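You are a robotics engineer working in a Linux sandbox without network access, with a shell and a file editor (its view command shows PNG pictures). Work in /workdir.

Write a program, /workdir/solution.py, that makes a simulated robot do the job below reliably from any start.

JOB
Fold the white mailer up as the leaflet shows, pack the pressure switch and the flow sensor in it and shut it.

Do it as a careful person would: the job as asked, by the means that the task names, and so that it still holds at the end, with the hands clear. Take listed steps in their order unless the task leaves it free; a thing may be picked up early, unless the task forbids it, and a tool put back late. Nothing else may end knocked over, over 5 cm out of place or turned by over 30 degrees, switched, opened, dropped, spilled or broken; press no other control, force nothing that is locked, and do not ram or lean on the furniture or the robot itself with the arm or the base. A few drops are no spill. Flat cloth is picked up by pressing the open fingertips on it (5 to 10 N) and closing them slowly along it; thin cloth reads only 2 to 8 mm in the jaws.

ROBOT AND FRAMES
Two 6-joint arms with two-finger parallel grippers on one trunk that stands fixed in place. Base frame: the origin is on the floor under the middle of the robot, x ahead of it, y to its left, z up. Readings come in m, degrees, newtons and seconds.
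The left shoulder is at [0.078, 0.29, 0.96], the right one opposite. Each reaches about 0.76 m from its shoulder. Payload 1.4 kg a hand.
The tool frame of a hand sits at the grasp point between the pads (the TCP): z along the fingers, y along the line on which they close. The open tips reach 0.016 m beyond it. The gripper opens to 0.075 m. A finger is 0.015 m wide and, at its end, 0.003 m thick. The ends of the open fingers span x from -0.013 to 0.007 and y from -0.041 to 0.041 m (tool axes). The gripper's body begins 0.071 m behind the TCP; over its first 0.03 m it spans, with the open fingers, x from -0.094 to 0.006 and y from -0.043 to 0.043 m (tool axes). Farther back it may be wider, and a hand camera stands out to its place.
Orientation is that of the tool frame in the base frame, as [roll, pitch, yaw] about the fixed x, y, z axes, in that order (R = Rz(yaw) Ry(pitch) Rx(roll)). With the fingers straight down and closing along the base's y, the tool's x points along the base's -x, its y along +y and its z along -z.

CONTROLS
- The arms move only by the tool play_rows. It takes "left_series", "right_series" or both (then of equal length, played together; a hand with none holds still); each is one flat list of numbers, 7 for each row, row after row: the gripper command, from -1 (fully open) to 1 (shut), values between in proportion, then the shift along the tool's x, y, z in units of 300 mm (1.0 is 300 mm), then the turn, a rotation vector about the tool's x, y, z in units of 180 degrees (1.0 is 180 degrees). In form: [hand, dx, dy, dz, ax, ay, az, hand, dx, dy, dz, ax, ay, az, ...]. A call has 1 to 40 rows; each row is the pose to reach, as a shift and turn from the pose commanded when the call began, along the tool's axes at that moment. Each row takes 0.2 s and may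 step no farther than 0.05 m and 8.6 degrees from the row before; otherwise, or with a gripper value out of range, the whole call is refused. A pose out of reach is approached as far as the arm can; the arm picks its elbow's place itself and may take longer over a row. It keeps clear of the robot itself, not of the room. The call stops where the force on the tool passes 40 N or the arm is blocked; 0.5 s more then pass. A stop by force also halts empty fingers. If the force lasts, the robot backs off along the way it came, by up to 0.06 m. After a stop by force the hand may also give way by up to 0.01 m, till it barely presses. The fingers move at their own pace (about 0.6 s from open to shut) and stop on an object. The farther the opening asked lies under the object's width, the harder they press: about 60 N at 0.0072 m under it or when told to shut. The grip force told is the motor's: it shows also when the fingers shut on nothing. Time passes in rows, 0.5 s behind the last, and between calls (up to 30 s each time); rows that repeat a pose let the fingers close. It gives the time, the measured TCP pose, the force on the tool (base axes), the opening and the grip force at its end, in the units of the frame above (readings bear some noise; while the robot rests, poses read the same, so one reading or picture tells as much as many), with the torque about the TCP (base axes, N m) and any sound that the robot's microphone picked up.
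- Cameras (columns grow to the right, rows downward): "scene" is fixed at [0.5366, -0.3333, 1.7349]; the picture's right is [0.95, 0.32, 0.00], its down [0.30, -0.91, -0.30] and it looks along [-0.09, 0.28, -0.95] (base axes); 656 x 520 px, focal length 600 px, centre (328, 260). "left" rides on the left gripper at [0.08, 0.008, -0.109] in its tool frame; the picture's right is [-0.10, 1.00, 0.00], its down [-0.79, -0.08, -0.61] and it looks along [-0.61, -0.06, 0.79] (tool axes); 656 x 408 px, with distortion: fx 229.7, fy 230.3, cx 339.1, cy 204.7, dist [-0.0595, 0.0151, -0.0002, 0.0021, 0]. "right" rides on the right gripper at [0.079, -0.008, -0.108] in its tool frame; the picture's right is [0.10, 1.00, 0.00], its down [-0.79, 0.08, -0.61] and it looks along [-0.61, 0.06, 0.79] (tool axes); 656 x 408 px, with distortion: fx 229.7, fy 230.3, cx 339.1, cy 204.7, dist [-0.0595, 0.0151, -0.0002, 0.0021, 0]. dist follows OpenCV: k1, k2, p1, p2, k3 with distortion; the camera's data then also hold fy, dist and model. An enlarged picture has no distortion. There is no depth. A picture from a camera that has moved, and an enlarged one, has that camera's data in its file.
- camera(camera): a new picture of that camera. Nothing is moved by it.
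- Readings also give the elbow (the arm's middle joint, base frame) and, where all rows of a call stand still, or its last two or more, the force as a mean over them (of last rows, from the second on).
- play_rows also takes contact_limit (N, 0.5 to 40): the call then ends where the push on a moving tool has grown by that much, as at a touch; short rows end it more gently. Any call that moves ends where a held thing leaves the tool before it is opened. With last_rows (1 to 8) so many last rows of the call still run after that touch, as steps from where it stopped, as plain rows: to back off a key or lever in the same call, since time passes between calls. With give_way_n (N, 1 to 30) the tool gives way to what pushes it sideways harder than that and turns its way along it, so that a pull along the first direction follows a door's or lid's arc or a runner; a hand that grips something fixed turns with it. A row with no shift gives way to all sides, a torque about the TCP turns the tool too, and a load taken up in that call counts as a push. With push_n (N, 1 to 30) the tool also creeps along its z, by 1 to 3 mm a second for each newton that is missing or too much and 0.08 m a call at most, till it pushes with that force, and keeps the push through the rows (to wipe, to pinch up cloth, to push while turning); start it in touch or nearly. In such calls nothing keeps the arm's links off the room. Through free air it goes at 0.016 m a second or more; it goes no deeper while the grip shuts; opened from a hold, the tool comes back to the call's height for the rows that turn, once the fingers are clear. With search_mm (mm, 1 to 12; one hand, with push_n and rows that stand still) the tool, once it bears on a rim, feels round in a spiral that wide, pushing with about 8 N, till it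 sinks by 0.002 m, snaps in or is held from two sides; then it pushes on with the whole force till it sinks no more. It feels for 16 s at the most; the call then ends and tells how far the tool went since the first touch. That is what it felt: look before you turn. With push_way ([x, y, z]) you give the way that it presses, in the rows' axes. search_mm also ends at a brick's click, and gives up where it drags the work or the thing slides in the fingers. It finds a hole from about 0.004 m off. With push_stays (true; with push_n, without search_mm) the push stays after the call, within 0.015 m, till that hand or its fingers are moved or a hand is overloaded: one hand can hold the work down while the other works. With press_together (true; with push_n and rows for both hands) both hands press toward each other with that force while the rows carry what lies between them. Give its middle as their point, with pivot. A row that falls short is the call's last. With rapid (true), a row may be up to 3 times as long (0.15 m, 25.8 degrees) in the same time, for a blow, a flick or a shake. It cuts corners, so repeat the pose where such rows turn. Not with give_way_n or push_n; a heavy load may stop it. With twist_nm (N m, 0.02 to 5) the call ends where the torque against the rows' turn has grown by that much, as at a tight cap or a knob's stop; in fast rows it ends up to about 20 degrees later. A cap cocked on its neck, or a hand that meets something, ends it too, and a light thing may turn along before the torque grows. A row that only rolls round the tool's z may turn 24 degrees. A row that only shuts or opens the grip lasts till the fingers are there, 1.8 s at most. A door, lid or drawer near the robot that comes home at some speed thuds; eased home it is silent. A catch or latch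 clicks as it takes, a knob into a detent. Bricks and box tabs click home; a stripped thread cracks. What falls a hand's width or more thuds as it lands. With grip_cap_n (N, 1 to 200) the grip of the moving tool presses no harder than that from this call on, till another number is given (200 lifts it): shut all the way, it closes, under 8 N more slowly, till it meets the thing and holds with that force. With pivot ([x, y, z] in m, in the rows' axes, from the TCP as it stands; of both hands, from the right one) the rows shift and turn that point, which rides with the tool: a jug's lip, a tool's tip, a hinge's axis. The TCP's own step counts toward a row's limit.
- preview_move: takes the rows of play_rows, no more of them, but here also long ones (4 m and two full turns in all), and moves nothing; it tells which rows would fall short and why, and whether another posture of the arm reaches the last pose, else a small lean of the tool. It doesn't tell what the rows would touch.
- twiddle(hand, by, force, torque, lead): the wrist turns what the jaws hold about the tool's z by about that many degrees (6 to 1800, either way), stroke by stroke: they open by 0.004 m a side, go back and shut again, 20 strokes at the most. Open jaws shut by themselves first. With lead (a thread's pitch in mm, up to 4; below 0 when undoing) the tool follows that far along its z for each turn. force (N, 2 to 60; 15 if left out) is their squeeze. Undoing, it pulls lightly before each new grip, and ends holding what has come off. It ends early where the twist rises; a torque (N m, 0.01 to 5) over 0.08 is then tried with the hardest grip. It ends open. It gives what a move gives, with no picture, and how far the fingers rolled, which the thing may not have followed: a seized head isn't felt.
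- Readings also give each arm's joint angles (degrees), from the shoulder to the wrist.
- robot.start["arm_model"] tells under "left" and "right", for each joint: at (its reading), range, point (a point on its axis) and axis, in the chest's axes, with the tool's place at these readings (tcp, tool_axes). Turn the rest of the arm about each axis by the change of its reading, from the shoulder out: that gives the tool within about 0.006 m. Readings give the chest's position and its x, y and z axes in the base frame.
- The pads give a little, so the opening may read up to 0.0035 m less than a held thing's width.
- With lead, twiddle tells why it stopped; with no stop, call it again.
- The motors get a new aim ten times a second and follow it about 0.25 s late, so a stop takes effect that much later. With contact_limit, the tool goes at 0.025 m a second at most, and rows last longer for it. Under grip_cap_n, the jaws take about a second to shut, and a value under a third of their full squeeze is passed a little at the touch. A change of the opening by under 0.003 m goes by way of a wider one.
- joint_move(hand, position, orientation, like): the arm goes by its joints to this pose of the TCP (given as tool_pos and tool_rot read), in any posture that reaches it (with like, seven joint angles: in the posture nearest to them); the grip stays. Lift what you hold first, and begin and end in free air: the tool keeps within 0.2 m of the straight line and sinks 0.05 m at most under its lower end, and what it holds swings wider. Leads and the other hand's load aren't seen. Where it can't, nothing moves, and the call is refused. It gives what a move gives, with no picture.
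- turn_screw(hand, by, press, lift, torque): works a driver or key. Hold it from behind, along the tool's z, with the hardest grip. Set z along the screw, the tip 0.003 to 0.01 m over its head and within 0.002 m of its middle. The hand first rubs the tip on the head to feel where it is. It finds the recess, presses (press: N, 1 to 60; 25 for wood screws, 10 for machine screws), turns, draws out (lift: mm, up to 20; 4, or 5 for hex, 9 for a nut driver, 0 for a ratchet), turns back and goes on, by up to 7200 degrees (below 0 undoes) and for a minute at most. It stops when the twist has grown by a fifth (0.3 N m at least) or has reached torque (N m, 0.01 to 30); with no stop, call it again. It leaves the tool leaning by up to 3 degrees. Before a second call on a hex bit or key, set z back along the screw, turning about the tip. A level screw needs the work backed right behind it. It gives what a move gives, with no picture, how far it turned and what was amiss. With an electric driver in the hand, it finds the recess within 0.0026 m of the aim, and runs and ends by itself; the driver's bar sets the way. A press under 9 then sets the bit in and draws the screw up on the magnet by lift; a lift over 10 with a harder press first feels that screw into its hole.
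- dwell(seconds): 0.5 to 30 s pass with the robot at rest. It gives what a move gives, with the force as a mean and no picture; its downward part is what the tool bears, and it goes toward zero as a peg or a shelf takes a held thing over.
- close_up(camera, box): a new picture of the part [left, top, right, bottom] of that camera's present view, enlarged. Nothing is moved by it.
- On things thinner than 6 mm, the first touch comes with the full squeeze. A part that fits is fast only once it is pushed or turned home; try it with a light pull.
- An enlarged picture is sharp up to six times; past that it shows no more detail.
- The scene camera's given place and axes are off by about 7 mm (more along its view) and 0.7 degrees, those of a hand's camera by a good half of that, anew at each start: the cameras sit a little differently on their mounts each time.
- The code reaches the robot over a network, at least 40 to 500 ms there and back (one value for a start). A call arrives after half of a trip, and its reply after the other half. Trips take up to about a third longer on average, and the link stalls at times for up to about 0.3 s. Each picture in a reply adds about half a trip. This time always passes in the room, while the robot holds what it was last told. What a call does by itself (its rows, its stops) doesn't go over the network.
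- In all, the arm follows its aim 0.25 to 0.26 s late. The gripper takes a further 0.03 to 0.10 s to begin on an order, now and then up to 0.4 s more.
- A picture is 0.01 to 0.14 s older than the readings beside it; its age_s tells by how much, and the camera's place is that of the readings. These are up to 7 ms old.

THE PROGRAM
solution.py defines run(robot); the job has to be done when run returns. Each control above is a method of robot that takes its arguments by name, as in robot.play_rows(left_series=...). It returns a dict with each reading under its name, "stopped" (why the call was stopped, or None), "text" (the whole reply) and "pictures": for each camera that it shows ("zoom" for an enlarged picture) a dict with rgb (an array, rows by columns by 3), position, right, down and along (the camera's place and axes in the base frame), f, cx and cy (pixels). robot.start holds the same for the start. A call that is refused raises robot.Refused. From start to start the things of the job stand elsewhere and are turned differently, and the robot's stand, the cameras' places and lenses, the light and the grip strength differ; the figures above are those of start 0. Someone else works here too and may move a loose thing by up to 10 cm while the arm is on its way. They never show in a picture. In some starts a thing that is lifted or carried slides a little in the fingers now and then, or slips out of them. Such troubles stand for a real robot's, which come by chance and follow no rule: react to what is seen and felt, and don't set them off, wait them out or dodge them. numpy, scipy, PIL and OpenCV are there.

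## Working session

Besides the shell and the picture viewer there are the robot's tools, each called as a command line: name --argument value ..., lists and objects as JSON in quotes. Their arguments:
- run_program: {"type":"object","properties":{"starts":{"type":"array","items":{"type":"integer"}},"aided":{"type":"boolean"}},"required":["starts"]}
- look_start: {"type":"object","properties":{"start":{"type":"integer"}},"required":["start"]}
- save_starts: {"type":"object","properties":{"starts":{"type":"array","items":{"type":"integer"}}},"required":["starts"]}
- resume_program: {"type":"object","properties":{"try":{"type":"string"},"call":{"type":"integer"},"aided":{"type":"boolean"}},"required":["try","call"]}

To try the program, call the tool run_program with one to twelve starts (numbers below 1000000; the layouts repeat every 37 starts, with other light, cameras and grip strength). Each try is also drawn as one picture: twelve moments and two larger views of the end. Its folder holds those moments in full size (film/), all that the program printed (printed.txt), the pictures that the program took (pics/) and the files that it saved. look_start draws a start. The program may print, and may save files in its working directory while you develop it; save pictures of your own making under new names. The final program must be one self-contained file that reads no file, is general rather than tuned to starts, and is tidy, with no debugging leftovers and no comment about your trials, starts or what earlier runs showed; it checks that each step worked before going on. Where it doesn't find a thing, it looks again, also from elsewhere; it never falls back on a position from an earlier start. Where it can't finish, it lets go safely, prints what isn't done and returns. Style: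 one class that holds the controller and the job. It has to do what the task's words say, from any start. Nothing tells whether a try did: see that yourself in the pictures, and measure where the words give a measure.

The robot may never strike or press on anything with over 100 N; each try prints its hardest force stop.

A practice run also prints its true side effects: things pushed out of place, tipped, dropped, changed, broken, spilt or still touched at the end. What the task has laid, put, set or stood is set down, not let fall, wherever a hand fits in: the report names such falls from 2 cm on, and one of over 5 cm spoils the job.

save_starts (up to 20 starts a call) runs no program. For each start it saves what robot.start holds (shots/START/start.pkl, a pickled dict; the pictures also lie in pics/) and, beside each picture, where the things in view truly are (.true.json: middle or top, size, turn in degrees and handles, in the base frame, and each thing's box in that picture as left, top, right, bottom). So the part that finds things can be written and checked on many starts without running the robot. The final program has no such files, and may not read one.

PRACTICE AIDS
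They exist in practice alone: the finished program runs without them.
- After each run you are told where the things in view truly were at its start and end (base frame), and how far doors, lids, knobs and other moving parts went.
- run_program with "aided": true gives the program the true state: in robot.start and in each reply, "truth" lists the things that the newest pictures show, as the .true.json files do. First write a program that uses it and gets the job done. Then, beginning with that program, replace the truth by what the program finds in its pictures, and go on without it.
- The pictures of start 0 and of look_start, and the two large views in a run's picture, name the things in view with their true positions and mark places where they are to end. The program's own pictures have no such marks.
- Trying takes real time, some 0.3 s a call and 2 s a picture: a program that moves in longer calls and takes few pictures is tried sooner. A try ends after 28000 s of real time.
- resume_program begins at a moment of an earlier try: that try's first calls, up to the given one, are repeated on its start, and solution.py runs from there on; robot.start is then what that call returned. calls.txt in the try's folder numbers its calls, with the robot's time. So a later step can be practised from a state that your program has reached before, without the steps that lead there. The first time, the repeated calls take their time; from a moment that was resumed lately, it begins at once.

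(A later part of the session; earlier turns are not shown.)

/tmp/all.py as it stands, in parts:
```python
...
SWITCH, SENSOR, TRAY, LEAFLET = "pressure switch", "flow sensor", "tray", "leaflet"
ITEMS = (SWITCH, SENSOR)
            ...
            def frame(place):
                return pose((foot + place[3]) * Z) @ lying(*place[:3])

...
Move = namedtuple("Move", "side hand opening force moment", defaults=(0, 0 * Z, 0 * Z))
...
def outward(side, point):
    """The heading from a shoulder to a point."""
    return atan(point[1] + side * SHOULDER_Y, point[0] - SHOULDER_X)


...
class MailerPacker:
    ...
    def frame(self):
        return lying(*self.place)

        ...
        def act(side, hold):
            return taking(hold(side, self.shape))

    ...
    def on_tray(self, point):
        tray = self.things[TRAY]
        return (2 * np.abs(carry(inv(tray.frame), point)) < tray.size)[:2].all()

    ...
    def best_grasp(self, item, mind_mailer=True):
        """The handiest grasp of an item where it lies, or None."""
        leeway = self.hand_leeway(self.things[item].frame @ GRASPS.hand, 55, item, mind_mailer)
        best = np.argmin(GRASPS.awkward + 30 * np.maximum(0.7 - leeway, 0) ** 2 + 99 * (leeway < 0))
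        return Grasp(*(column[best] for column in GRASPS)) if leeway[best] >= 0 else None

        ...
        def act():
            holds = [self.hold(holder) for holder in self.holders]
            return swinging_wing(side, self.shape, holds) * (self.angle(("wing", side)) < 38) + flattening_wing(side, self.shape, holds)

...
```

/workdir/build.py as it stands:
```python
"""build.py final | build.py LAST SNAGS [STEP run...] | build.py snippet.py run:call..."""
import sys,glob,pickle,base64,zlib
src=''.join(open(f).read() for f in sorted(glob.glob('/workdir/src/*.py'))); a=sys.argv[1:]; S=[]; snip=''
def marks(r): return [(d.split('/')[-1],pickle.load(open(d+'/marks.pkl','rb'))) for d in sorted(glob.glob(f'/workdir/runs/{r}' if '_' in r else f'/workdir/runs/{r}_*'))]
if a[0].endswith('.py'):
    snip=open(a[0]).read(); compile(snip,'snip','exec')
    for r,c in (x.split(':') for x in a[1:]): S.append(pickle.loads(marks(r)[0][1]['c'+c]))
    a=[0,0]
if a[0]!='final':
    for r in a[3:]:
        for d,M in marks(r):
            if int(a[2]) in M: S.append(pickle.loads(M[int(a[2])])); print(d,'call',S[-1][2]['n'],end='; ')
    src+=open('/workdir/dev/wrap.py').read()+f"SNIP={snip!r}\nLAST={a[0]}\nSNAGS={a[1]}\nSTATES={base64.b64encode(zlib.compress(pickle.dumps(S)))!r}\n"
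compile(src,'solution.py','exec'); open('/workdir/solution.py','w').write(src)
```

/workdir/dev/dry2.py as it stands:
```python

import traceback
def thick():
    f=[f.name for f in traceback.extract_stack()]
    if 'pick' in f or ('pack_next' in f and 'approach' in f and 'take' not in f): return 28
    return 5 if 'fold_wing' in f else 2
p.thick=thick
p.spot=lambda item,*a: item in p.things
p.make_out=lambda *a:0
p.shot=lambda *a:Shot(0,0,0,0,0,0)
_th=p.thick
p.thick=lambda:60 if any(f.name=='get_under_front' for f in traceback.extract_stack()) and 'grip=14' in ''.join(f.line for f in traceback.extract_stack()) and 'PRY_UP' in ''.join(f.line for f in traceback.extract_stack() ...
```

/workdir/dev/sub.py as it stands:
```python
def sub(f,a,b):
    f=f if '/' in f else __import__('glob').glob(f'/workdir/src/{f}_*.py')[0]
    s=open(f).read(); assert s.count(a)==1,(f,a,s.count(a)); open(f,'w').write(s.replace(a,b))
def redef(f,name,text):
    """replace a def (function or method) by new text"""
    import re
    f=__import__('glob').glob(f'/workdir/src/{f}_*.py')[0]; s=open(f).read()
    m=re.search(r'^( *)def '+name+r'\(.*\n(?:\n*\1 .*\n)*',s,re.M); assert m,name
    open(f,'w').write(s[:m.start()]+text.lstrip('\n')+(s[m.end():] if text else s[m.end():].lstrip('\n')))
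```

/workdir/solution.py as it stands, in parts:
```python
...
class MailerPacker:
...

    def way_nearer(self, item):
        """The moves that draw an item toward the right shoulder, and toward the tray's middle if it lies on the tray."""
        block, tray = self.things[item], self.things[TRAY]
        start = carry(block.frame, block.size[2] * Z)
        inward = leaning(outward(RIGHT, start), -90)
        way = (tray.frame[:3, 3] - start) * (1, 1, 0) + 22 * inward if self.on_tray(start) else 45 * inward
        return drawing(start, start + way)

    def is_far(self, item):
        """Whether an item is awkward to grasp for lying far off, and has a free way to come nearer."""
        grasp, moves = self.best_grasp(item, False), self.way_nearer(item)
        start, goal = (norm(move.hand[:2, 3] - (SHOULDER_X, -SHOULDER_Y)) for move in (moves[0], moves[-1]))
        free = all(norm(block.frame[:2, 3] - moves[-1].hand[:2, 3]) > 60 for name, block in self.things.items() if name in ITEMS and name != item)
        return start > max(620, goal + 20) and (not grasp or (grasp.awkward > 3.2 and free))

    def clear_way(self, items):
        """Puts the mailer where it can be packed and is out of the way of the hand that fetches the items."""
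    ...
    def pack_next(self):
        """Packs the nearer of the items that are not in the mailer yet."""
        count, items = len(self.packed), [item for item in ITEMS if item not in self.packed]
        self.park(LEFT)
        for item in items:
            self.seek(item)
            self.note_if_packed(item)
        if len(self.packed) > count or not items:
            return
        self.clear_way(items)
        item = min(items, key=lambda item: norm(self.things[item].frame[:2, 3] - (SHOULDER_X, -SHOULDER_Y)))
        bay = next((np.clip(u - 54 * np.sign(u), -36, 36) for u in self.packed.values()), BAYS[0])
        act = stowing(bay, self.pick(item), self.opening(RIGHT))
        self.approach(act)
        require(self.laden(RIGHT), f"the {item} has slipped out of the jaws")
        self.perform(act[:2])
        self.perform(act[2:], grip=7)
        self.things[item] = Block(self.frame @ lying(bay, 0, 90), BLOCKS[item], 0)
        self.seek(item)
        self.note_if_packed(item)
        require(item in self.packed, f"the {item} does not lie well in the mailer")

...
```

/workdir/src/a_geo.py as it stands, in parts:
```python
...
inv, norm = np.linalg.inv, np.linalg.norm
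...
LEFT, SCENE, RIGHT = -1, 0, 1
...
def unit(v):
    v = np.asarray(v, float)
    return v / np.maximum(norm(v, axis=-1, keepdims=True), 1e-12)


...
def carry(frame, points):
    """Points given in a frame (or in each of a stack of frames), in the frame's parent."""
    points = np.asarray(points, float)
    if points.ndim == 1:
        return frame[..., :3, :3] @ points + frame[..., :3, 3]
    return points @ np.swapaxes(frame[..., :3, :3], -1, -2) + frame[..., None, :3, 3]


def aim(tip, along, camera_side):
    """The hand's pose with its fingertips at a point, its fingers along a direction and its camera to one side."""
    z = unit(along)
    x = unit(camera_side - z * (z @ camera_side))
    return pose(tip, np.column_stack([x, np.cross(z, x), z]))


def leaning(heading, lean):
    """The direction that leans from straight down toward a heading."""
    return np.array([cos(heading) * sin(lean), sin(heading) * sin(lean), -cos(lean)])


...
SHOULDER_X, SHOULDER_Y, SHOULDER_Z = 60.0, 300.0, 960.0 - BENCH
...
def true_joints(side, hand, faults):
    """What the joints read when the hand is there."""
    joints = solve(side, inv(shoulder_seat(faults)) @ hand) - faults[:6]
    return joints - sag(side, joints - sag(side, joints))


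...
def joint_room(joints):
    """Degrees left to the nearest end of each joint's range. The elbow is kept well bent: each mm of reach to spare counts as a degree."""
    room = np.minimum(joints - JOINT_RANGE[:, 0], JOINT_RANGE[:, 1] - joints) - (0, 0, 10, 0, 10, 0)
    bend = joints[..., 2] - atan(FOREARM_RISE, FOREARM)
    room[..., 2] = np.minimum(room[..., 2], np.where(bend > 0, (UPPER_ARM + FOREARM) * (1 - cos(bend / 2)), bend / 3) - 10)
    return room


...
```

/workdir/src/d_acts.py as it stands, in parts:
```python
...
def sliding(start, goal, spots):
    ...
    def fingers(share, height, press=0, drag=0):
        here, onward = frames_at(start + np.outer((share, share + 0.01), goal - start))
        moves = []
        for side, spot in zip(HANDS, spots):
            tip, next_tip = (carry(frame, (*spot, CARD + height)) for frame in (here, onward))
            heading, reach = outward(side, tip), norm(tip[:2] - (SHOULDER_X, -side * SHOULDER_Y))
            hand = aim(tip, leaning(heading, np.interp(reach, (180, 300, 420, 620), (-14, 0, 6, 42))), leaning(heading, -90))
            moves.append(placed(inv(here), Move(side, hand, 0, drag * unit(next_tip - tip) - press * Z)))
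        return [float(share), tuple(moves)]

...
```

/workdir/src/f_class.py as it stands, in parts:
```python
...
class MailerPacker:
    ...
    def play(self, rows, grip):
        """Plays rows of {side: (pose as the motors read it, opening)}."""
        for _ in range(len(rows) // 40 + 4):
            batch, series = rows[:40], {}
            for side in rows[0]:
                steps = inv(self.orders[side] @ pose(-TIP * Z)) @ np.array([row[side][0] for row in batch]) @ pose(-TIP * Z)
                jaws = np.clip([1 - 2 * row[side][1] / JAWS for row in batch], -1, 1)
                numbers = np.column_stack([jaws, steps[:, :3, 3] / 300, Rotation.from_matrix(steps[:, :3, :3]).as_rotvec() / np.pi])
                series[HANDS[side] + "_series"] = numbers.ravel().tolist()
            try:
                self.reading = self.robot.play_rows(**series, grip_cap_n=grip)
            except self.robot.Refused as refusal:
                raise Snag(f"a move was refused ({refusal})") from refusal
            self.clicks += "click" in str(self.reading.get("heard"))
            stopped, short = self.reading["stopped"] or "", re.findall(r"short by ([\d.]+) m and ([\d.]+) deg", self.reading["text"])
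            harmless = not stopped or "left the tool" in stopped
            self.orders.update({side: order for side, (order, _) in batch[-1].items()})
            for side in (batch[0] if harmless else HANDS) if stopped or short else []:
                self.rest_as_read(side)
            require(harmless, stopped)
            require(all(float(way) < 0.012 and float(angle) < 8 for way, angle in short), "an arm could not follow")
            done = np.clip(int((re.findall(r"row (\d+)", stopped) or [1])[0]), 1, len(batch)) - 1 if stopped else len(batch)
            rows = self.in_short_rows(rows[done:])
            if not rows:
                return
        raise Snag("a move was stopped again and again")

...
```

```bash
cd /workdir && python3 - <<'EOF'
exec(open('dev/sub.py').read())
sub('f','for _ in range(len(rows) // 40 + 4):','for _ in range(len(rows) // 40 + 9):')
sub('f','''            done = np.clip(int((re.findall(r"row (\\d+)", stopped) or [1])[0]), 1, len(batch)) - 1 if stopped else len(batch)
''','''            last = int((re.findall(r"row (\\d+)", stopped or self.reading["text"]) or [1])[0])
            done = np.clip(last, 1, len(batch)) - bool(stopped) if stopped or short else len(batch)
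''')
redef('d','drawing','''
def drawing(start, way):
    """A finger of the right hand, which reaches farther than its jaws can grasp, presses on an item and draws it along."""
    def finger(point, height, press=0, drag=0):
        heading = outward(RIGHT, point)
        return Move(RIGHT, aim(point + height * Z, leaning(heading, 55), leaning(heading + 90, 90)), 0, drag * unit(way) - press * Z)

    goal = start + way
    return [finger(start, 50), finger(start, 10), finger(start, 0, 4), finger(start, 0, 5, 4), finger(goal, 0, 5, 4), finger(goal, 0, 3),
            finger(goal, 10), finger(goal, 50)]
''')
redef('g','way_nearer','''
    def way_nearer(self, item):
        """The moves that draw an item toward the right shoulder, on the tray past its middle; if it can, the finger reaches over the far edge."""
        block, tray = self.things[item], self.things[TRAY]
        top = carry(block.frame, block.size[2] * Z)
        inward = leaning(outward(RIGHT, top), -90)
        way = (tray.frame[:3, 3] - top) * (1, 1, 0) + 32 * inward if self.on_tray(top) else 50 * inward
        edge = -way / np.max(2 * np.abs(way @ block.frame[:3, :3]) / block.size)
        acts = [drawing(top + share * (edge - 12 * inward), way) for share in np.linspace(1, 0, 9)]
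        return next((act for act in acts if joint_room(true_joints(RIGHT, act[2].hand, self.faults[RIGHT])).min() > 3), acts[-1])
''')
EOF
python3 dev/dry.py 13 21 14 10 20 2>&1 | cut -c1-700
```

```text
21 1.2@390,112,-2 s |1 |2 2.2@340,256,-26 1.0@580,196,-22 |3 1.3@320,232,-54 |4 |5 2.9@320,160,-74 1.3@390,64,-94 |6 |7 1.8@460,112,-106 |8 2.8@450,124,-90 3.0@460,124,-82 |9 4.0@390,160,-54 |10 SNAG the pressure switch cannot be grasped where it lies ['pack_next', 'pick', 'grasp_for'] t=349 n=121 pics=59 cpu=39
14 1.4@390,-8,-34 s |1 |2 2.2@460,-80,-74 |3 3.4@420,-20,-82 |4 |5 2.6@420,-20,-90 |6 |7 1.8@500,16,-114 |8 2.7@500,4,-102 3.2@490,-20,-94 |9 2.3@450,4,-110 |10 SNAG the flow sensor cannot be grasped where it lies ['pack_next', 'pick', 'grasp_for'] t=326 n=114 pics=57 cpu=41
20 1.4@460,100,-26 s |1 |2 3.6@540,112,-26 |3 2.1@410,148,-66 |4 |5 2.3@390,124,-82 2.0@440,100,-90 |6 |7 1.8@480,100,-106 |8 3.3@490,100,-90 |9 3.1@480,76,-74 |10 |11 0.7@390,148,-82 |12 1.3@430,88,-82 2.2@510,52,-86 |13 t=475 n=152 pics=71 cpu=43
10 1.4@390,16,-30 s |1 |2 2.1@390,4,-38 1.2@460,-8,-78 |3 |4 |5 2.7@420,40,-86 2.7@420,28,-94 |6 |7 1.8@490,64,-110 |8 2.7@500,52,-98 4.1@500,40,-90 |9 6.1@440,88,-50 |10 |11 0.8@330,208,-74 |12 1.9@400,52,-86 2.4@510,4,-90 |13 t=489 n=159 pics=73 cpu=49
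```

```bash
cd /workdir && python3 - <<'EOF'
exec(open('dev/sub.py').read())
redef('g','is_far','''
    def is_far(self, item):
        """Whether an item is awkward to grasp for lying far off, and has a free way to come nearer."""
        grasp, moves, start = self.best_grasp(item, False), self.way_nearer(item), self.things[item].frame[:2, 3]
        goal = start + (moves[-1].hand - moves[0].hand)[:2, 3]
        free = all(norm(block.frame[:2, 3] - goal) > 60 for name, block in self.things.items() if name in ITEMS and name != item)
        return reach_to(RIGHT, start) > max(600, reach_to(RIGHT, goal) + 20) and (not grasp or (grasp.awkward > 3.2 and free))
''')
sub('d','''

SPOTS = ''','''

def reach_to(side, point):
    return norm(point[:2] - (SHOULDER_X, -side * SHOULDER_Y))


SPOTS = ''')
sub('d','''            heading, reach = outward(side, tip), norm(tip[:2] - (SHOULDER_X, -side * SHOULDER_Y))
''','''            heading, reach = outward(side, tip), reach_to(side, tip)
''')
sub('g','norm(self.things[item].frame[:2, 3] - (SHOULDER_X, -SHOULDER_Y)))','reach_to(RIGHT, self.things[item].frame[:3, 3]))')
EOF
python3 build.py 13 3
```

```text
(no output)
```

run_program --starts '[58,47,20,38,68,51,73,62]' --aided true

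```text
start 58: the program ran to its end; ended at 711 s after 316 calls; force stops 0; side effects: none; picture: runs/122_start58/film.png
truly, at the start (base frame, m): white mailer middle [0.272, 0.122, 0.741], turned -20.0 degrees; pressure switch middle [0.673, -0.011, 0.754], turned 109.0 degrees; white mailer inside top [0.273, 0.125, 0.743], turned -20.0 degrees; flow sensor middle [0.586, -0.033, 0.754], turned 99.0 degrees; white mailer back wall middle [0.3, 0.196, 0.741], turned to -0.0 degrees (shut 90.0, open 0.0); white mailer right outer wall middle [0.376, 0.083, 0.741], turned to -0.0 degrees (shut 90.0, open 0.0); white mailer right back ear middle [0.395, 0.159, 0.741], turned to 0.0 degrees (shut 90.0, open 0.0); white mailer front wall middle [0.244, 0.048, 0.741], turned to 0.0 degrees (shut 90.0, open 0.0); white mailer right wall top middle [0.405, 0.072, 0.741], turned to -0.0 degrees (shut 90.0, open 0.0); white mailer left back ear middle [0.203, 0.23, 0.741], turned to 0.0 degrees (shut 90.0, open 0.0); white mailer left outer wall middle [0.168, 0.16, 0.741], turned to -0.0 degrees (shut 90.0, open 0.0); white mailer lid middle [0.327, 0.268, 0.741], turned to -0.0 degrees (shut 90.0, open 0.0); white mailer right front ear middle [0.341, 0.013, 0.741], turned to -0.0 degrees (shut 90.0, open 0.0); white mailer right lid wing middle [0.413, 0.237, 0.741], turned to 0.0 degrees (shut 90.0, open 0.0); white mailer right inner wall middle [0.433, 0.062, 0.741], turned to -0.0 degrees (shut 90.0, open 0.0); white mailer left front ear middle [0.149, 0.085, 0.741], turned to -0.0 degrees (shut 90.0, open 0.0)
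truly, at the end (base frame, m): white mailer middle [0.457, 0.054, 0.741], turned -81.0 degrees; mailer leaflet middle [0.504, 0.486, 0.873], turned -49.0 degrees; white mailer left wall top middle [0.444, 0.134, 0.797], turned to 81.7 degrees (shut 90.0, open 0.0); white mailer left front ear middle [0.415, 0.129, 0.768], turned to 89.4 degrees (shut 90.0, open 0.0); white mailer left outer wall middle [0.443, 0.137, 0.769], turned to 89.5 degrees (shut 90.0, open 0.0); white mailer left inner wall middle [0.445, 0.13, 0.771], turned to 97.5 degrees (shut 90.0, open 0.0); white mailer left lid wing middle [0.447, 0.121, 0.775], turned to 103.3 degrees (shut 90.0, open 0.0); white mailer front wall middle [0.405, 0.046, 0.769], turned to 89.1 degrees (shut 90.0, open 0.0); white mailer tuck flap middle [0.409, 0.047, 0.768], turned to 87.7 degrees (shut 90.0, open 0.0); white mailer lid middle [0.457, 0.055, 0.794], turned to 91.8 degrees (shut 90.0, open 0.0); white mailer right front ear middle [0.44, -0.029, 0.768], turned to 89.4 degrees (shut 90.0, open 0.0); white mailer right wall top middle [0.469, -0.025, 0.797], turned to 80.5 degrees (shut 90.0, open 0.0)
truly, parts that move: white mailer back wall turns from 90 (shut) to 0 (open) degrees: -0 at the start, -0 to 92.7 on the way, 90.9 at the end; white mailer right outer wall turns from 90 (shut) to 0 (open) degrees: -0 at the start, -0.1 to 90.4 on the way, 89.6 at the end; white mailer right back ear turns from 90 (shut) to 0 (open) degrees: 0 at the start, -0.8 to 89.8 on the way, 89.5 at the end; white mailer front wall turns from 90 (shut) to 0 (open) degrees: 0 at the start, 0 to 92.8 on the way, 89.1 at the end; white mailer right wall top turns from 90 (shut) to 0 (open) degrees: -0 at the start,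 -0 to 98.6 on the way, 80.5 at the end; white mailer left back ear turns from 90 (shut) to 0 (open) degrees: 0 at the start, 0 to 92.7 on the way, 89.5 at the end; white mailer left outer wall turns from 90 (shut) to 0 (open) degrees: -0 at the start, -0 to 89.9 on the way, 89.5 at the end; white mailer lid turns from 90 (shut) to 0 (open) degrees: -0 at the start, -11 to 91.8 on the way, 91.8 at the end
Trying to pack the first item: the flow sensor does not lie well in the mailer.
The mailer is folded, packed and shut.

start 47: the program ran to its end; ended at 404 s after 191 calls; force stops 0; side effects: mailer right dust is still touched; mailer right side is still touched; picture: runs/122_start47/film.png
truly, at the start (base frame, m): white mailer middle [0.327, 0.071, 0.741], turned -36.0 degrees; pressure switch middle [0.711, -0.062, 0.754], turned 151.0 degrees; white mailer inside top [0.33, 0.074, 0.743], turned -36.0 degrees; flow sensor middle [0.661, -0.137, 0.754], turned 141.0 degrees; white mailer left back ear middle [0.29, 0.194, 0.741], turned to 0.0 degrees (shut 90.0, open 0.0); white mailer left outer wall middle [0.237, 0.136, 0.741], turned to -0.0 degrees (shut 90.0, open 0.0); white mailer left wall top middle [0.212, 0.154, 0.741], turned to -0.0 degrees (shut 90.0, open 0.0); white mailer back wall middle [0.374, 0.135, 0.741], turned to -0.0 degrees (shut 90.0, open 0.0); white mailer left inner wall middle [0.188, 0.172, 0.741], turned to -0.0 degrees (shut 90.0, open 0.0); white mailer left lid wing middle [0.345, 0.252, 0.741], turned to 0.0 degrees (shut 90.0, open 0.0); white mailer left front ear middle [0.199, 0.068, 0.741], turned to -0.0 degrees (shut 90.0, open 0.0); white mailer lid middle [0.419, 0.198, 0.741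], turned to -0.0 degrees (shut 90.0, open 0.0); white mailer right front ear middle [0.365, -0.052, 0.741], turned to -0.0 degrees (shut 90.0, open 0.0); white mailer front wall middle [0.281, 0.007, 0.741], turned to 0.0 degrees (shut 90.0, open 0.0); white mailer right back ear middle [0.456, 0.074, 0.741], turned to 0.0 degrees (shut 90.0, open 0.0); white mailer tuck flap middle [0.462, 0.257, 0.741], turned to -0.0 degrees (shut 90.0, open 0.0)
truly, at the end (base frame, m): white mailer middle [0.251, -0.269, 0.785], turned -166.0 degrees; pressure switch middle [0.711, -0.062, 0.754], turned 151.0 degrees; white mailer inside top [0.252, -0.273, 0.785], turned -166.0 degrees; flow sensor middle [0.661, -0.137, 0.754], turned 141.0 degrees; white mailer right lid wing middle [0.23, -0.368, 0.901], turned to 33.7 degrees (shut 90.0, open 0.0); white mailer tuck flap middle [0.342, -0.383, 0.92], turned to 0.4 degrees (shut 90.0, open 0.0); white mailer lid middle [0.308, -0.357, 0.86], turned to 1.7 degrees (shut 90.0, open 0.0); white mailer right inner wall middle [0.164, -0.305, 0.904], turned to 1.2 degrees (shut 90.0, open 0.0); white mailer right back ear middle [0.195, -0.329, 0.841], turned to 74.2 degrees (shut 90.0, open 0.0); white mailer right wall top middle [0.165, -0.3, 0.874], turned to 10.0 degrees (shut 90.0, open 0.0); white mailer right outer wall middle [0.171, -0.294, 0.845], turned to 51.2 degrees (shut 90.0, open 0.0); white mailer back wall middle [0.272, -0.329, 0.798], turned to 72.0 degrees (shut 90.0, open 0.0); white mailer right front ear middle [0.185, -0.242, 0.857], turned to 87.2 degrees (shut 90.0, open 0.0); white mailer left lid wing middle [0.39, -0.336, 0.824], turned to 0.0 degrees (shut 90.0, open 0.0); white mailer left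 back ear middle [0.346, -0.29, 0.772], turned to 78.4 degrees (shut 90.0, open 0.0); white mailer front wall middle [0.248, -0.205, 0.816], turned to 52.3 degrees (shut 90.0, open 0.0)
truly, parts that move: white mailer left back ear turns from 90 (shut) to 0 (open) degrees: 0 at the start, -1.5 to 78.9 on the way, 78.4 at the end; white mailer left outer wall turns from 90 (shut) to 0 (open) degrees: -0 at the start, -0 to 1.2 on the way, 0.4 at the end; white mailer left wall top turns from 90 (shut) to 0 (open) degrees: -0 at the start, -0 to 1.3 on the way, 1.1 at the end; white mailer back wall turns from 90 (shut) to 0 (open) degrees: -0 at the start, -0.1 to 92.8 on the way, 72 at the end; white mailer left inner wall turns from 90 (shut) to 0 (open) degrees: -0 at the start, -0 to 1.3 on the way, 1.2 at the end; white mailer left lid wing turns from 90 (shut) to 0 (open) degrees: 0 at the start, -0.6 to 0.8 on the way, 0 at the end; white mailer left front ear turns from 90 (shut) to 0 (open) degrees: -0 at the start, -0.7 to 9.3 on the way, 9.3 at the end; white mailer lid turns from 90 (shut) to 0 (open) degrees: -0 at the start, -0.3 to 2.7 on the way, 1.7 at the end
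Trying to fold the left ears in: an ear does not stay in.
Trying to fold the left ears in: the mailer could not be made out.
Trying to fold the left ears in: the mailer could not be made out.
Trying to fold the left ears in: the mailer could not be made out.
Trying to fold the left ears in: the mailer could not be made out.
Not done: fold the left ears in; raise the left wall; roll and lock the right wall; roll and lock the left wall; pack the first item; pack the second item; fold the tuck over; fold the wings in and shut the lid.

start 20: the program ran to its end; ended at 983 s after 502 calls; force stops 0; side effects: none; picture: runs/122_start20/film.png
truly, at the start (base frame, m): white mailer middle [0.482, 0.092, 0.741], turned -17.0 degrees; pressure switch middle [0.738, -0.186, 0.754], turned 65.0 degrees; white mailer inside top [0.483, 0.096, 0.743], turned -17.0 degrees; flow sensor middle [0.66, -0.141, 0.754], turned 55.0 degrees; white mailer front wall middle [0.459, 0.017, 0.741], turned to 0.0 degrees (shut 90.0, open 0.0); white mailer left front ear middle [0.361, 0.048, 0.741], turned to -0.0 degrees (shut 90.0, open 0.0); white mailer right front ear middle [0.557, -0.012, 0.741], turned to -0.0 degrees (shut 90.0, open 0.0); white mailer left lid wing middle [0.439, 0.269, 0.741], turned to 0.0 degrees (shut 90.0, open 0.0); white mailer left outer wall middle [0.375, 0.124, 0.741], turned to -0.0 degrees (shut 90.0, open 0.0); white mailer left wall top middle [0.346, 0.133, 0.741], turned to -0.0 degrees (shut 90.0, open 0.0); white mailer tuck flap middle [0.549, 0.312, 0.741], turned to -0.0 degrees (shut 90.0, open 0.0); white mailer left inner wall middle [0.317, 0.142, 0.741], turned to -0.0 degrees (shut 90.0, open 0.0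); white mailer right outer wall middle [0.588, 0.06, 0.741], turned to -0.0 degrees (shut 90.0, open 0.0); white mailer left back ear middle [0.406, 0.196, 0.741], turned to 0.0 degrees (shut 90.0, open 0.0); mailer leaflet middle [0.704, 0.463, 0.873], turned -58.0 degrees; white mailer lid middle [0.527, 0.242, 0.741], turned to -0.0 degrees (shut 90.0, open 0.0)
truly, at the end (base frame, m): white mailer middle [0.493, 0.083, 0.741], turned -61.0 degrees; pressure switch middle [0.508, 0.064, 0.753], turned 29.0 degrees; white mailer inside top [0.496, 0.085, 0.743], turned -61.0 degrees; flow sensor middle [0.478, 0.115, 0.753], turned 32.0 degrees; white mailer left wall top middle [0.454, 0.154, 0.797], turned to 80.1 degrees (shut 90.0, open 0.0); white mailer left lid wing middle [0.473, 0.15, 0.837], turned to 103.6 degrees (shut 90.0, open 0.0); white mailer left front ear middle [0.429, 0.14, 0.768], turned to 89.4 degrees (shut 90.0, open 0.0); white mailer left outer wall middle [0.453, 0.157, 0.769], turned to 89.6 degrees (shut 90.0, open 0.0); white mailer left inner wall middle [0.456, 0.151, 0.771], turned to 99.0 degrees (shut 90.0, open 0.0); white mailer tuck flap middle [0.486, 0.08, 0.896], turned to 54.2 degrees (shut 90.0, open 0.0); white mailer lid middle [0.522, 0.099, 0.843], turned to 19.2 degrees (shut 90.0, open 0.0); white mailer front wall middle [0.447, 0.059, 0.769], turned to 89.5 degrees (shut 90.0, open 0.0); white mailer back wall middle [0.537, 0.108, 0.769], turned to 91.2 degrees (shut 90.0, open 0.0)
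truly, parts that move: white mailer front wall turns from 90 (shut) to 0 (open) degrees: 0 at the start, 0 to 92.8 on the way, 89.5 at the end; white mailer left front ear turns from 90 (shut) to 0 (open) degrees: -0 at the start, -1 to 90.2 on the way, 89.4 at the end; white mailer right front ear turns from 90 (shut) to 0 (open) degrees: -0 at the start, -1 to 90 on the way, 89.4 at the end; white mailer left lid wing turns from 90 (shut) to 0 (open) degrees: 0 at the start, -0.5 to 172 on the way, 103.6 at the end; white mailer left outer wall turns from 90 (shut) to 0 (open) degrees: -0 at the start, -0 to 90.1 on the way, 89.6 at the end; white mailer left wall top turns from 90 (shut) to 0 (open) degrees: -0 at the start, -0 to 92.6 on the way, 80.1 at the end; white mailer tuck flap turns from 90 (shut) to 0 (open) degrees: -0 at the start, -0 to 108.9 on the way, 54.2 at the end; white mailer left inner wall turns from 90 (shut) to 0 (open) degrees: -0 at the start, -0 to 108.3 on the way, 99 at the end
Trying to find the mailer: the right camera did not make the blank out.
Trying to find the mailer: the right camera did not make the blank out.
Trying to fold the wings in and shut the lid: a place is out of reach.

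start 38: the program ran to its end; ended at 795 s after 444 calls; force stops 0; side effects: none; picture: runs/122_start38/film.png
truly, at the start (base frame, m): white mailer middle [0.258, 0.09, 0.741], turned -82.0 degrees; pressure switch middle [0.646, -0.076, 0.754], turned 28.0 degrees; white mailer inside top [0.262, 0.091, 0.743], turned -82.0 degrees; flow sensor middle [0.61, 0.006, 0.754], turned 18.0 degrees; white mailer left back ear middle [0.321, 0.202, 0.741], turned to 0.0 degrees (shut 90.0, open 0.0); white mailer left lid wing middle [0.401, 0.203, 0.741], turned to 0.0 degrees (shut 90.0, open 0.0); white mailer back wall middle [0.337, 0.101, 0.741], turned to -0.0 degrees (shut 90.0, open 0.0); white mailer lid middle [0.413, 0.112, 0.741], turned to -0.0 degrees (shut 90.0, open 0.0); white mailer left outer wall middle [0.243, 0.2, 0.741], turned to -0.0 degrees (shut 90.0, open 0.0); white mailer tuck flap middle [0.486, 0.122, 0.741], turned to -0.0 degrees (shut 90.0, open 0.0); white mailer left wall top middle [0.239, 0.231, 0.741], turned to -0.0 degrees (shut 90.0, open 0.0); white mailer right inner wall middle [0.282, -0.08, 0.741], turned to -0.0 degrees (shut 90.0, open 0.0); white mailer left inner wall middle [0.234, 0.26, 0.741], turned to -0.0 degrees (shut 90.0, open 0.0); white mailer right wall top middle [0.278, -0.05, 0.741], turned to -0.0 degrees (shut 90.0, open 0.0); white mailer right lid wing middle [0.427, 0.021, 0.741], turned to 0.0 degrees (shut 90.0, open 0.0); white mailer right back ear middle [0.349, 0.0, 0.741], turned to 0.0 degrees (shut 90.0, open 0.0)
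truly, at the end (base frame, m): white mailer middle [0.412, 0.007, 0.741], turned -83.0 degrees; pressure switch middle [0.411, 0.033, 0.753], turned 7.0 degrees; flow sensor middle [0.413, -0.025, 0.753], turned 8.0 degrees; white mailer left wall top middle [0.402, 0.087, 0.797], turned to 82.2 degrees (shut 90.0, open 0.0); white mailer left lid wing middle [0.403, 0.074, 0.816], turned to 103.2 degrees (shut 90.0, open 0.0); white mailer left outer wall middle [0.401, 0.09, 0.769], turned to 89.5 degrees (shut 90.0, open 0.0); white mailer right wall top middle [0.422, -0.073, 0.797], turned to 80.4 degrees (shut 90.0, open 0.0); white mailer left inner wall middle [0.402, 0.083, 0.771], turned to 97.0 degrees (shut 90.0, open 0.0); white mailer right lid wing middle [0.42, -0.06, 0.816], turned to 103.2 degrees (shut 90.0, open 0.0); white mailer right outer wall middle [0.422, -0.076, 0.769], turned to 89.6 degrees (shut 90.0, open 0.0); white mailer right inner wall middle [0.422, -0.069, 0.771], turned to 98.7 degrees (shut 90.0, open 0.0); mailer leaflet middle [0.631, 0.328, 0.873], turned -35.0 degrees; white mailer tuck flap middle [0.365, 0.001, 0.856], turned to 57.4 degrees (shut 90.0, open 0.0); white mailer front wall middle [0.361, 0.0, 0.769], turned to 91.4 degrees (shut 90.0, open 0.0); white mailer lid middle [0.424, 0.009, 0.83], turned to 47.0 degrees (shut 90.0, open 0.0)
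truly, parts that move: white mailer left back ear turns from 90 (shut) to 0 (open) degrees: 0 at the start, -2.1 to 90.2 on the way, 89.5 at the end; white mailer left lid wing turns from 90 (shut) to 0 (open) degrees: 0 at the start, -1.1 to 172 on the way, 103.2 at the end; white mailer back wall turns from 90 (shut) to 0 (open) degrees: -0 at the start, -0.1 to 91.4 on the way, 91.4 at the end; white mailer lid turns from 90 (shut) to 0 (open) degrees: -0 at the start, -6 to 60.2 on the way, 47 at the end; white mailer left outer wall turns from 90 (shut) to 0 (open) degrees: -0 at the start, -0 to 89.9 on the way, 89.5 at the end; white mailer tuck flap turns from 90 (shut) to 0 (open) degrees: -0 at the start, -0 to 105.5 on the way, 57.4 at the end; white mailer left wall top turns from 90 (shut) to 0 (open) degrees: -0 at the start, -0 to 97.1 on the way, 82.2 at the end; white mailer right inner wall turns from 90 (shut) to 0 (open) degrees: -0 at the start, -0 to 108.1 on the way, 98.7 at the end
Trying to fold the wings in and shut the lid: the lid does not stay shut.

start 68: the program ran to its end; ended at 612 s after 312 calls; force stops 0; side effects: pressure switch was dropped, not set down; picture: runs/122_start68/film.png
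truly, at the start (base frame, m): white mailer middle [0.375, 0.07, 0.741], turned -65.0 degrees; pressure switch middle [0.634, -0.219, 0.754], turned -100.0 degrees; white mailer inside top [0.379, 0.072, 0.743], turned -65.0 degrees; flow sensor middle [0.721, -0.241, 0.754], turned -110.0 degrees; white mailer left front ear middle [0.262, 0.131, 0.741], turned to -0.0 degrees (shut 90.0, open 0.0); white mailer left outer wall middle [0.329, 0.171, 0.741], turned to -0.0 degrees (shut 90.0, open 0.0); white mailer front wall middle [0.303, 0.038, 0.741], turned to 0.0 degrees (shut 90.0, open 0.0); white mailer left wall top middle [0.316, 0.199, 0.741], turned to -0.0 degrees (shut 90.0, open 0.0); white mailer left inner wall middle [0.303, 0.227, 0.741], turned to -0.0 degrees (shut 90.0, open 0.0); white mailer left back ear middle [0.403, 0.196, 0.741], turned to 0.0 degrees (shut 90.0, open 0.0); white mailer back wall middle [0.447, 0.103, 0.741], turned to -0.0 degrees (shut 90.0, open 0.0); white mailer right inner wall middle [0.447, -0.086, 0.741], turned to -0.0 degrees (shut 90.0, open 0.0); white mailer right front ear middle [0.347, -0.055, 0.741], turned to -0.0 degrees (shut 90.0, open 0.0); white mailer right wall top middle [0.434, -0.059, 0.741], turned to -0.0 degrees (shut 90.0, open 0.0); white mailer right outer wall middle [0.421, -0.031, 0.741], turned to -0.0 degrees (shut 90.0, open 0.0); white mailer left lid wing middle [0.479, 0.219, 0.741], turned to 0.0 degrees (shut 90.0, open 0.0)
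truly, at the end (base frame, m): white mailer middle [0.353, 0.109, 0.741], turned -95.0 degrees; pressure switch middle [0.688, 0.131, 0.756], turned 98.0 degrees; white mailer inside top [0.357, 0.109, 0.743], turned -95.0 degrees; flow sensor middle [0.358, 0.134, 0.753], turned 175.0 degrees; white mailer left wall top middle [0.36, 0.189, 0.797], turned to 81.7 degrees (shut 90.0, open 0.0); white mailer left lid wing middle [0.423, 0.195, 0.846], turned to 0.2 degrees (shut 90.0, open 0.0); white mailer left outer wall middle [0.36, 0.192, 0.769], turned to 89.5 degrees (shut 90.0, open 0.0); white mailer left inner wall middle [0.359, 0.185, 0.771], turned to 97.5 degrees (shut 90.0, open 0.0); white mailer front wall middle [0.301, 0.113, 0.769], turned to 89.3 degrees (shut 90.0, open 0.0); white mailer tuck flap middle [0.427, 0.103, 0.918], turned to 0.3 degrees (shut 90.0, open 0.0); white mailer lid middle [0.415, 0.104, 0.846], turned to -7.4 degrees (shut 90.0, open 0.0); white mailer back wall middle [0.405, 0.104, 0.769], turned to 87.7 degrees (shut 90.0, open 0.0); white mailer right wall top middle [0.346, 0.029, 0.797], turned to 80.7 degrees (shut 90.0, open 0.0); white mailer right inner wall middle [0.346, 0.033, 0.771], turned to 98.5 degrees (shut 90.0, open 0.0); white mailer right outer wall middle [0.346, 0.026, 0.769], turned to 89.5 degrees (shut 90.0, open 0.0); white mailer right lid wing middle [0.407, 0.012, 0.846], turned to 0.2 degrees (shut 90.0, open 0.0)
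truly, parts that move: white mailer left front ear turns from 90 (shut) to 0 (open) degrees: -0 at the start, -1.4 to 90.3 on the way, 89.4 at the end; white mailer left outer wall turns from 90 (shut) to 0 (open) degrees: -0 at the start, -0 to 89.9 on the way, 89.5 at the end; white mailer front wall turns from 90 (shut) to 0 (open) degrees: 0 at the start, 0 to 92.8 on the way, 89.3 at the end; white mailer left wall top turns from 90 (shut) to 0 (open) degrees: -0 at the start, -0 to 98.5 on the way, 81.7 at the end; white mailer left inner wall turns from 90 (shut) to 0 (open) degrees: -0 at the start, -0 to 108.7 on the way, 97.5 at the end; white mailer left back ear turns from 90 (shut) to 0 (open) degrees: 0 at the start, -0.3 to 92.7 on the way, 89.4 at the end; white mailer back wall turns from 90 (shut) to 0 (open) degrees: -0 at the start, -0.1 to 92.8 on the way, 87.7 at the end; white mailer right inner wall turns from 90 (shut) to 0 (open) degrees: -0 at the start, -0 to 106 on the way, 98.5 at the end
Trying to pack the first item: the pressure switch has slipped out of the jaws.
Trying to pack the first item: the flow sensor does not lie well in the mailer.
Trying to pack the second item: a place is out of reach.

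start 51: the program ran to its end; ended at 700 s after 333 calls; force stops 0; side effects: none; picture: runs/122_start51/film.png
truly, at the start (base frame, m): white mailer middle [0.365, 0.002, 0.741], turned -73.0 degrees; pressure switch middle [0.685, -0.111, 0.754], turned -123.0 degrees; white mailer inside top [0.369, 0.003, 0.743], turned -73.0 degrees; flow sensor middle [0.755, -0.166, 0.754], turned -133.0 degrees; white mailer left outer wall middle [0.332, 0.108, 0.741], turned to -0.0 degrees (shut 90.0, open 0.0); white mailer left wall top middle [0.323, 0.137, 0.741], turned to -0.0 degrees (shut 90.0, open 0.0); white mailer left front ear middle [0.26, 0.076, 0.741], turned to -0.0 degrees (shut 90.0, open 0.0); white mailer left inner wall middle [0.314, 0.166, 0.741], turned to -0.0 degrees (shut 90.0, open 0.0); white mailer left back ear middle [0.408, 0.123, 0.741], turned to 0.0 degrees (shut 90.0, open 0.0); white mailer front wall middle [0.29, -0.022, 0.741], turned to 0.0 degrees (shut 90.0, open 0.0); white mailer back wall middle [0.441, 0.025, 0.741], turned to -0.0 degrees (shut 90.0, open 0.0); white mailer left lid wing middle [0.487, 0.136, 0.741], turned to 0.0 degrees (shut 90.0, open 0.0); white mailer lid middle [0.514, 0.048, 0.741], turned to -0.0 degrees (shut 90.0, open 0.0); white mailer right outer wall middle [0.398, -0.104, 0.741], turned to -0.0 degrees (shut 90.0, open 0.0); white mailer right front ear middle [0.322, -0.119, 0.741], turned to -0.0 degrees (shut 90.0, open 0.0); white mailer right back ear middle [0.47, -0.073, 0.741], turned to 0.0 degrees (shut 90.0, open 0.0)
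truly, at the end (base frame, m): white mailer middle [0.491, -0.014, 0.741], turned -86.0 degrees; mailer leaflet middle [0.615, 0.336, 0.873], turned -38.0 degrees; white mailer right front ear middle [0.468, -0.096, 0.768], turned to 89.4 degrees (shut 90.0, open 0.0); white mailer right wall top middle [0.498, -0.094, 0.797], turned to 81.0 degrees (shut 90.0, open 0.0); white mailer right outer wall middle [0.498, -0.097, 0.769], turned to 89.6 degrees (shut 90.0, open 0.0); white mailer right inner wall middle [0.497, -0.09, 0.771], turned to 98.1 degrees (shut 90.0, open 0.0); white mailer left front ear middle [0.456, 0.064, 0.768], turned to 89.4 degrees (shut 90.0, open 0.0); white mailer left wall top middle [0.485, 0.066, 0.797], turned to 82.4 degrees (shut 90.0, open 0.0); white mailer right lid wing middle [0.498, -0.081, 0.775], turned to 103.3 degrees (shut 90.0, open 0.0); white mailer left outer wall middle [0.485, 0.069, 0.769], turned to 89.5 degrees (shut 90.0, open 0.0); white mailer left inner wall middle [0.486, 0.062, 0.771], turned to 96.8 degrees (shut 90.0, open 0.0); white mailer left lid wing middle [0.488, 0.053, 0.775], turned to 103.3 degrees (shut 90.0, open 0.0); white mailer front wall middle [0.44, -0.018, 0.769], turned to 89.3 degrees (shut 90.0, open 0.0)
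truly, parts that move: white mailer left outer wall turns from 90 (shut) to 0 (open) degrees: -0 at the start, -0 to 90 on the way, 89.5 at the end; white mailer left wall top turns from 90 (shut) to 0 (open) degrees: -0 at the start, -0 to 97.9 on the way, 82.4 at the end; white mailer left front ear turns from 90 (shut) to 0 (open) degrees: -0 at the start, -0.7 to 90.5 on the way, 89.4 at the end; white mailer left inner wall turns from 90 (shut) to 0 (open) degrees: -0 at the start, -0 to 108.5 on the way, 96.8 at the end; white mailer left back ear turns from 90 (shut) to 0 (open) degrees: 0 at the start, -0.3 to 92.5 on the way, 89.4 at the end; white mailer front wall turns from 90 (shut) to 0 (open) degrees: 0 at the start, 0 to 92.8 on the way, 89.3 at the end; white mailer back wall turns from 90 (shut) to 0 (open) degrees: -0 at the start, -0.1 to 92.7 on the way, 90.9 at the end; white mailer left lid wing turns from 90 (shut) to 0 (open) degrees: 0 at the start, 0 to 172 on the way, 103.3 at the end
Trying to pack the second item: the flow sensor does not lie well in the mailer.
The mailer is folded, packed and shut.

start 73: the program ran to its end; ended at 717 s after 340 calls; force stops 0; side effects: none; picture: runs/122_start73/film.png
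truly, at the start (base frame, m): white mailer middle [0.337, 0.054, 0.741], turned -45.0 degrees; pressure switch middle [0.709, -0.084, 0.754], turned 133.0 degrees; white mailer inside top [0.339, 0.057, 0.743], turned -45.0 degrees; flow sensor middle [0.639, -0.14, 0.754], turned 123.0 degrees; white mailer left outer wall middle [0.258, 0.133, 0.741], turned to -0.0 degrees (shut 90.0, open 0.0); white mailer left back ear middle [0.319, 0.181, 0.741], turned to 0.0 degrees (shut 90.0, open 0.0); white mailer right front ear middle [0.354, -0.073, 0.741], turned to -0.0 degrees (shut 90.0, open 0.0); white mailer left wall top middle [0.236, 0.155, 0.741], turned to -0.0 degrees (shut 90.0, open 0.0); white mailer back wall middle [0.393, 0.11, 0.741], turned to -0.0 degrees (shut 90.0, open 0.0); white mailer left inner wall middle [0.215, 0.176, 0.741], turned to -0.0 degrees (shut 90.0, open 0.0); white mailer left front ear middle [0.209, 0.072, 0.741], turned to -0.0 degrees (shut 90.0, open 0.0); white mailer front wall middle [0.281, -0.001, 0.741], turned to 0.0 degrees (shut 90.0, open 0.0); white mailer left lid wing middle [0.383, 0.23, 0.741], turned to 0.0 degrees (shut 90.0, open 0.0); white mailer lid middle [0.447, 0.165, 0.741], turned to -0.0 degrees (shut 90.0, open 0.0); white mailer right outer wall middle [0.415, -0.024, 0.741], turned to -0.0 degrees (shut 90.0, open 0.0); white mailer right wall top middle [0.437, -0.046, 0.741], turned to -0.0 degrees (shut 90.0, open 0.0)
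truly, at the end (base frame, m): white mailer middle [0.481, -0.005, 0.741], turned -86.0 degrees; mailer leaflet middle [0.614, 0.404, 0.873], turned -60.0 degrees; white mailer left front ear middle [0.446, 0.072, 0.768], turned to 89.4 degrees (shut 90.0, open 0.0); white mailer left wall top middle [0.475, 0.075, 0.797], turned to 80.8 degrees (shut 90.0, open 0.0); white mailer right wall top middle [0.487, -0.085, 0.797], turned to 80.6 degrees (shut 90.0, open 0.0); white mailer left outer wall middle [0.475, 0.078, 0.769], turned to 89.6 degrees (shut 90.0, open 0.0); white mailer right outer wall middle [0.487, -0.089, 0.769], turned to 89.6 degrees (shut 90.0, open 0.0); white mailer right inner wall middle [0.487, -0.082, 0.771], turned to 98.5 degrees (shut 90.0, open 0.0); white mailer left inner wall middle [0.476, 0.071, 0.771], turned to 98.3 degrees (shut 90.0, open 0.0); white mailer right lid wing middle [0.487, -0.073, 0.775], turned to 103.3 degrees (shut 90.0, open 0.0); white mailer left lid wing middle [0.477, 0.062, 0.775], turned to 103.3 degrees (shut 90.0, open 0.0)
truly, parts that move: white mailer left outer wall turns from 90 (shut) to 0 (open) degrees: -0 at the start, -0 to 90 on the way, 89.6 at the end; white mailer left back ear turns from 90 (shut) to 0 (open) degrees: 0 at the start, 0 to 92.9 on the way, 89.4 at the end; white mailer right front ear turns from 90 (shut) to 0 (open) degrees: -0 at the start, -0.6 to 89.8 on the way, 89.4 at the end; white mailer left wall top turns from 90 (shut) to 0 (open) degrees: -0 at the start, -0 to 88.7 on the way, 80.8 at the end; white mailer back wall turns from 90 (shut) to 0 (open) degrees: -0 at the start, -0.1 to 90.8 on the way, 90.8 at the end; white mailer left inner wall turns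 from 90 (shut) to 0 (open) degrees: -0 at the start, -0 to 109.3 on the way, 98.3 at the end; white mailer left front ear turns from 90 (shut) to 0 (open) degrees: -0 at the start, -0.6 to 92.4 on the way, 89.4 at the end; white mailer front wall turns from 90 (shut) to 0 (open) degrees: 0 at the start, 0 to 92.8 on the way, 89.1 at the end
Trying to pack the first item: the flow sensor does not lie well in the mailer.
The mailer is folded, packed and shut.

start 62: the program ran to its end; ended at 1264 s after 705 calls; force stops 0; side effects: none; picture: runs/122_start62/film.png
truly, at the start (base frame, m): white mailer middle [0.362, 0.096, 0.741], turned 48.0 degrees; pressure switch middle [0.573, -0.092, 0.754], turned 77.0 degrees; white mailer inside top [0.359, 0.098, 0.743], turned 48.0 degrees; flow sensor middle [0.487, -0.065, 0.754], turned 67.0 degrees; white mailer right back ear middle [0.373, 0.223, 0.741], turned to 0.0 degrees (shut 90.0, open 0.0); white mailer back wall middle [0.303, 0.149, 0.741], turned to -0.0 degrees (shut 90.0, open 0.0); white mailer right outer wall middle [0.437, 0.177, 0.741], turned to -0.0 degrees (shut 90.0, open 0.0); white mailer right lid wing middle [0.308, 0.269, 0.741], turned to 0.0 degrees (shut 90.0, open 0.0); white mailer lid middle [0.246, 0.201, 0.741], turned to -0.0 degrees (shut 90.0, open 0.0); white mailer right wall top middle [0.457, 0.2, 0.741], turned to -0.0 degrees (shut 90.0, open 0.0); white mailer right inner wall middle [0.478, 0.222, 0.741], turned to -0.0 degrees (shut 90.0, open 0.0); white mailer right front ear middle [0.488, 0.119, 0.741], turned to -0.0 degrees (shut 90.0, open 0.0); white mailer front wall middle [0.42, 0.042, 0.741], turned to 0.0 degrees (shut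 90.0, open 0.0); white mailer left back ear middle [0.235, 0.072, 0.741], turned to 0.0 degrees (shut 90.0, open 0.0); white mailer left lid wing middle [0.184, 0.134, 0.741], turned to 0.0 degrees (shut 90.0, open 0.0); white mailer left outer wall middle [0.287, 0.014, 0.741], turned to -0.0 degrees (shut 90.0, open 0.0)
truly, at the end (base frame, m): white mailer middle [0.376, 0.008, 0.741], turned -91.0 degrees; mailer leaflet middle [0.534, 0.417, 0.873], turned -43.0 degrees; white mailer left wall top middle [0.377, 0.088, 0.797], turned to 80.8 degrees (shut 90.0, open 0.0); white mailer left front ear middle [0.348, 0.088, 0.768], turned to 89.4 degrees (shut 90.0, open 0.0); white mailer right wall top middle [0.375, -0.072, 0.797], turned to 83.3 degrees (shut 90.0, open 0.0); white mailer left outer wall middle [0.377, 0.091, 0.769], turned to 89.6 degrees (shut 90.0, open 0.0); white mailer right front ear middle [0.346, -0.072, 0.768], turned to 89.4 degrees (shut 90.0, open 0.0); white mailer left inner wall middle [0.377, 0.084, 0.771], turned to 98.4 degrees (shut 90.0, open 0.0); white mailer right outer wall middle [0.375, -0.076, 0.769], turned to 89.5 degrees (shut 90.0, open 0.0); white mailer left lid wing middle [0.378, 0.075, 0.775], turned to 103.3 degrees (shut 90.0, open 0.0); white mailer right inner wall middle [0.375, -0.069, 0.771], turned to 95.9 degrees (shut 90.0, open 0.0); white mailer right lid wing middle [0.377, -0.06, 0.775], turned to 103.2 degrees (shut 90.0, open 0.0); white mailer front wall middle [0.325, 0.008, 0.769], turned to 89.8 degrees (shut 90.0, open 0.0); white mailer tuck flap middle [0.328, 0.008, 0.768], turned to 87.3 degrees (shut 90.0, open 0.0); white mailer lid middle [0.377, 0.008, 0.794], turned to 92.2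 degrees (shut 90.0, open 0.0)
truly, parts that move: white mailer right back ear turns from 90 (shut) to 0 (open) degrees: 0 at the start, -0.9 to 89.5 on the way, 89.4 at the end; white mailer back wall turns from 90 (shut) to 0 (open) degrees: -0 at the start, -0 to 91 on the way, 90.5 at the end; white mailer right outer wall turns from 90 (shut) to 0 (open) degrees: -0 at the start, -0.1 to 90 on the way, 89.5 at the end; white mailer right lid wing turns from 90 (shut) to 0 (open) degrees: 0 at the start, 0 to 172 on the way, 103.2 at the end; white mailer lid turns from 90 (shut) to 0 (open) degrees: -0 at the start, -8.6 to 92.2 on the way, 92.2 at the end; white mailer right wall top turns from 90 (shut) to 0 (open) degrees: -0 at the start, -0 to 98 on the way, 83.3 at the end; white mailer right inner wall turns from 90 (shut) to 0 (open) degrees: -0 at the start, -0 to 108.4 on the way, 95.9 at the end; white mailer right front ear turns from 90 (shut) to 0 (open) degrees: -0 at the start, -0.9 to 89.5 on the way, 89.4 at the end
Trying to fold the front wall up: the back wall did not come up.
Trying to pack the first item: the flow sensor does not lie well in the mailer.
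The mailer is folded, packed and shut.
```

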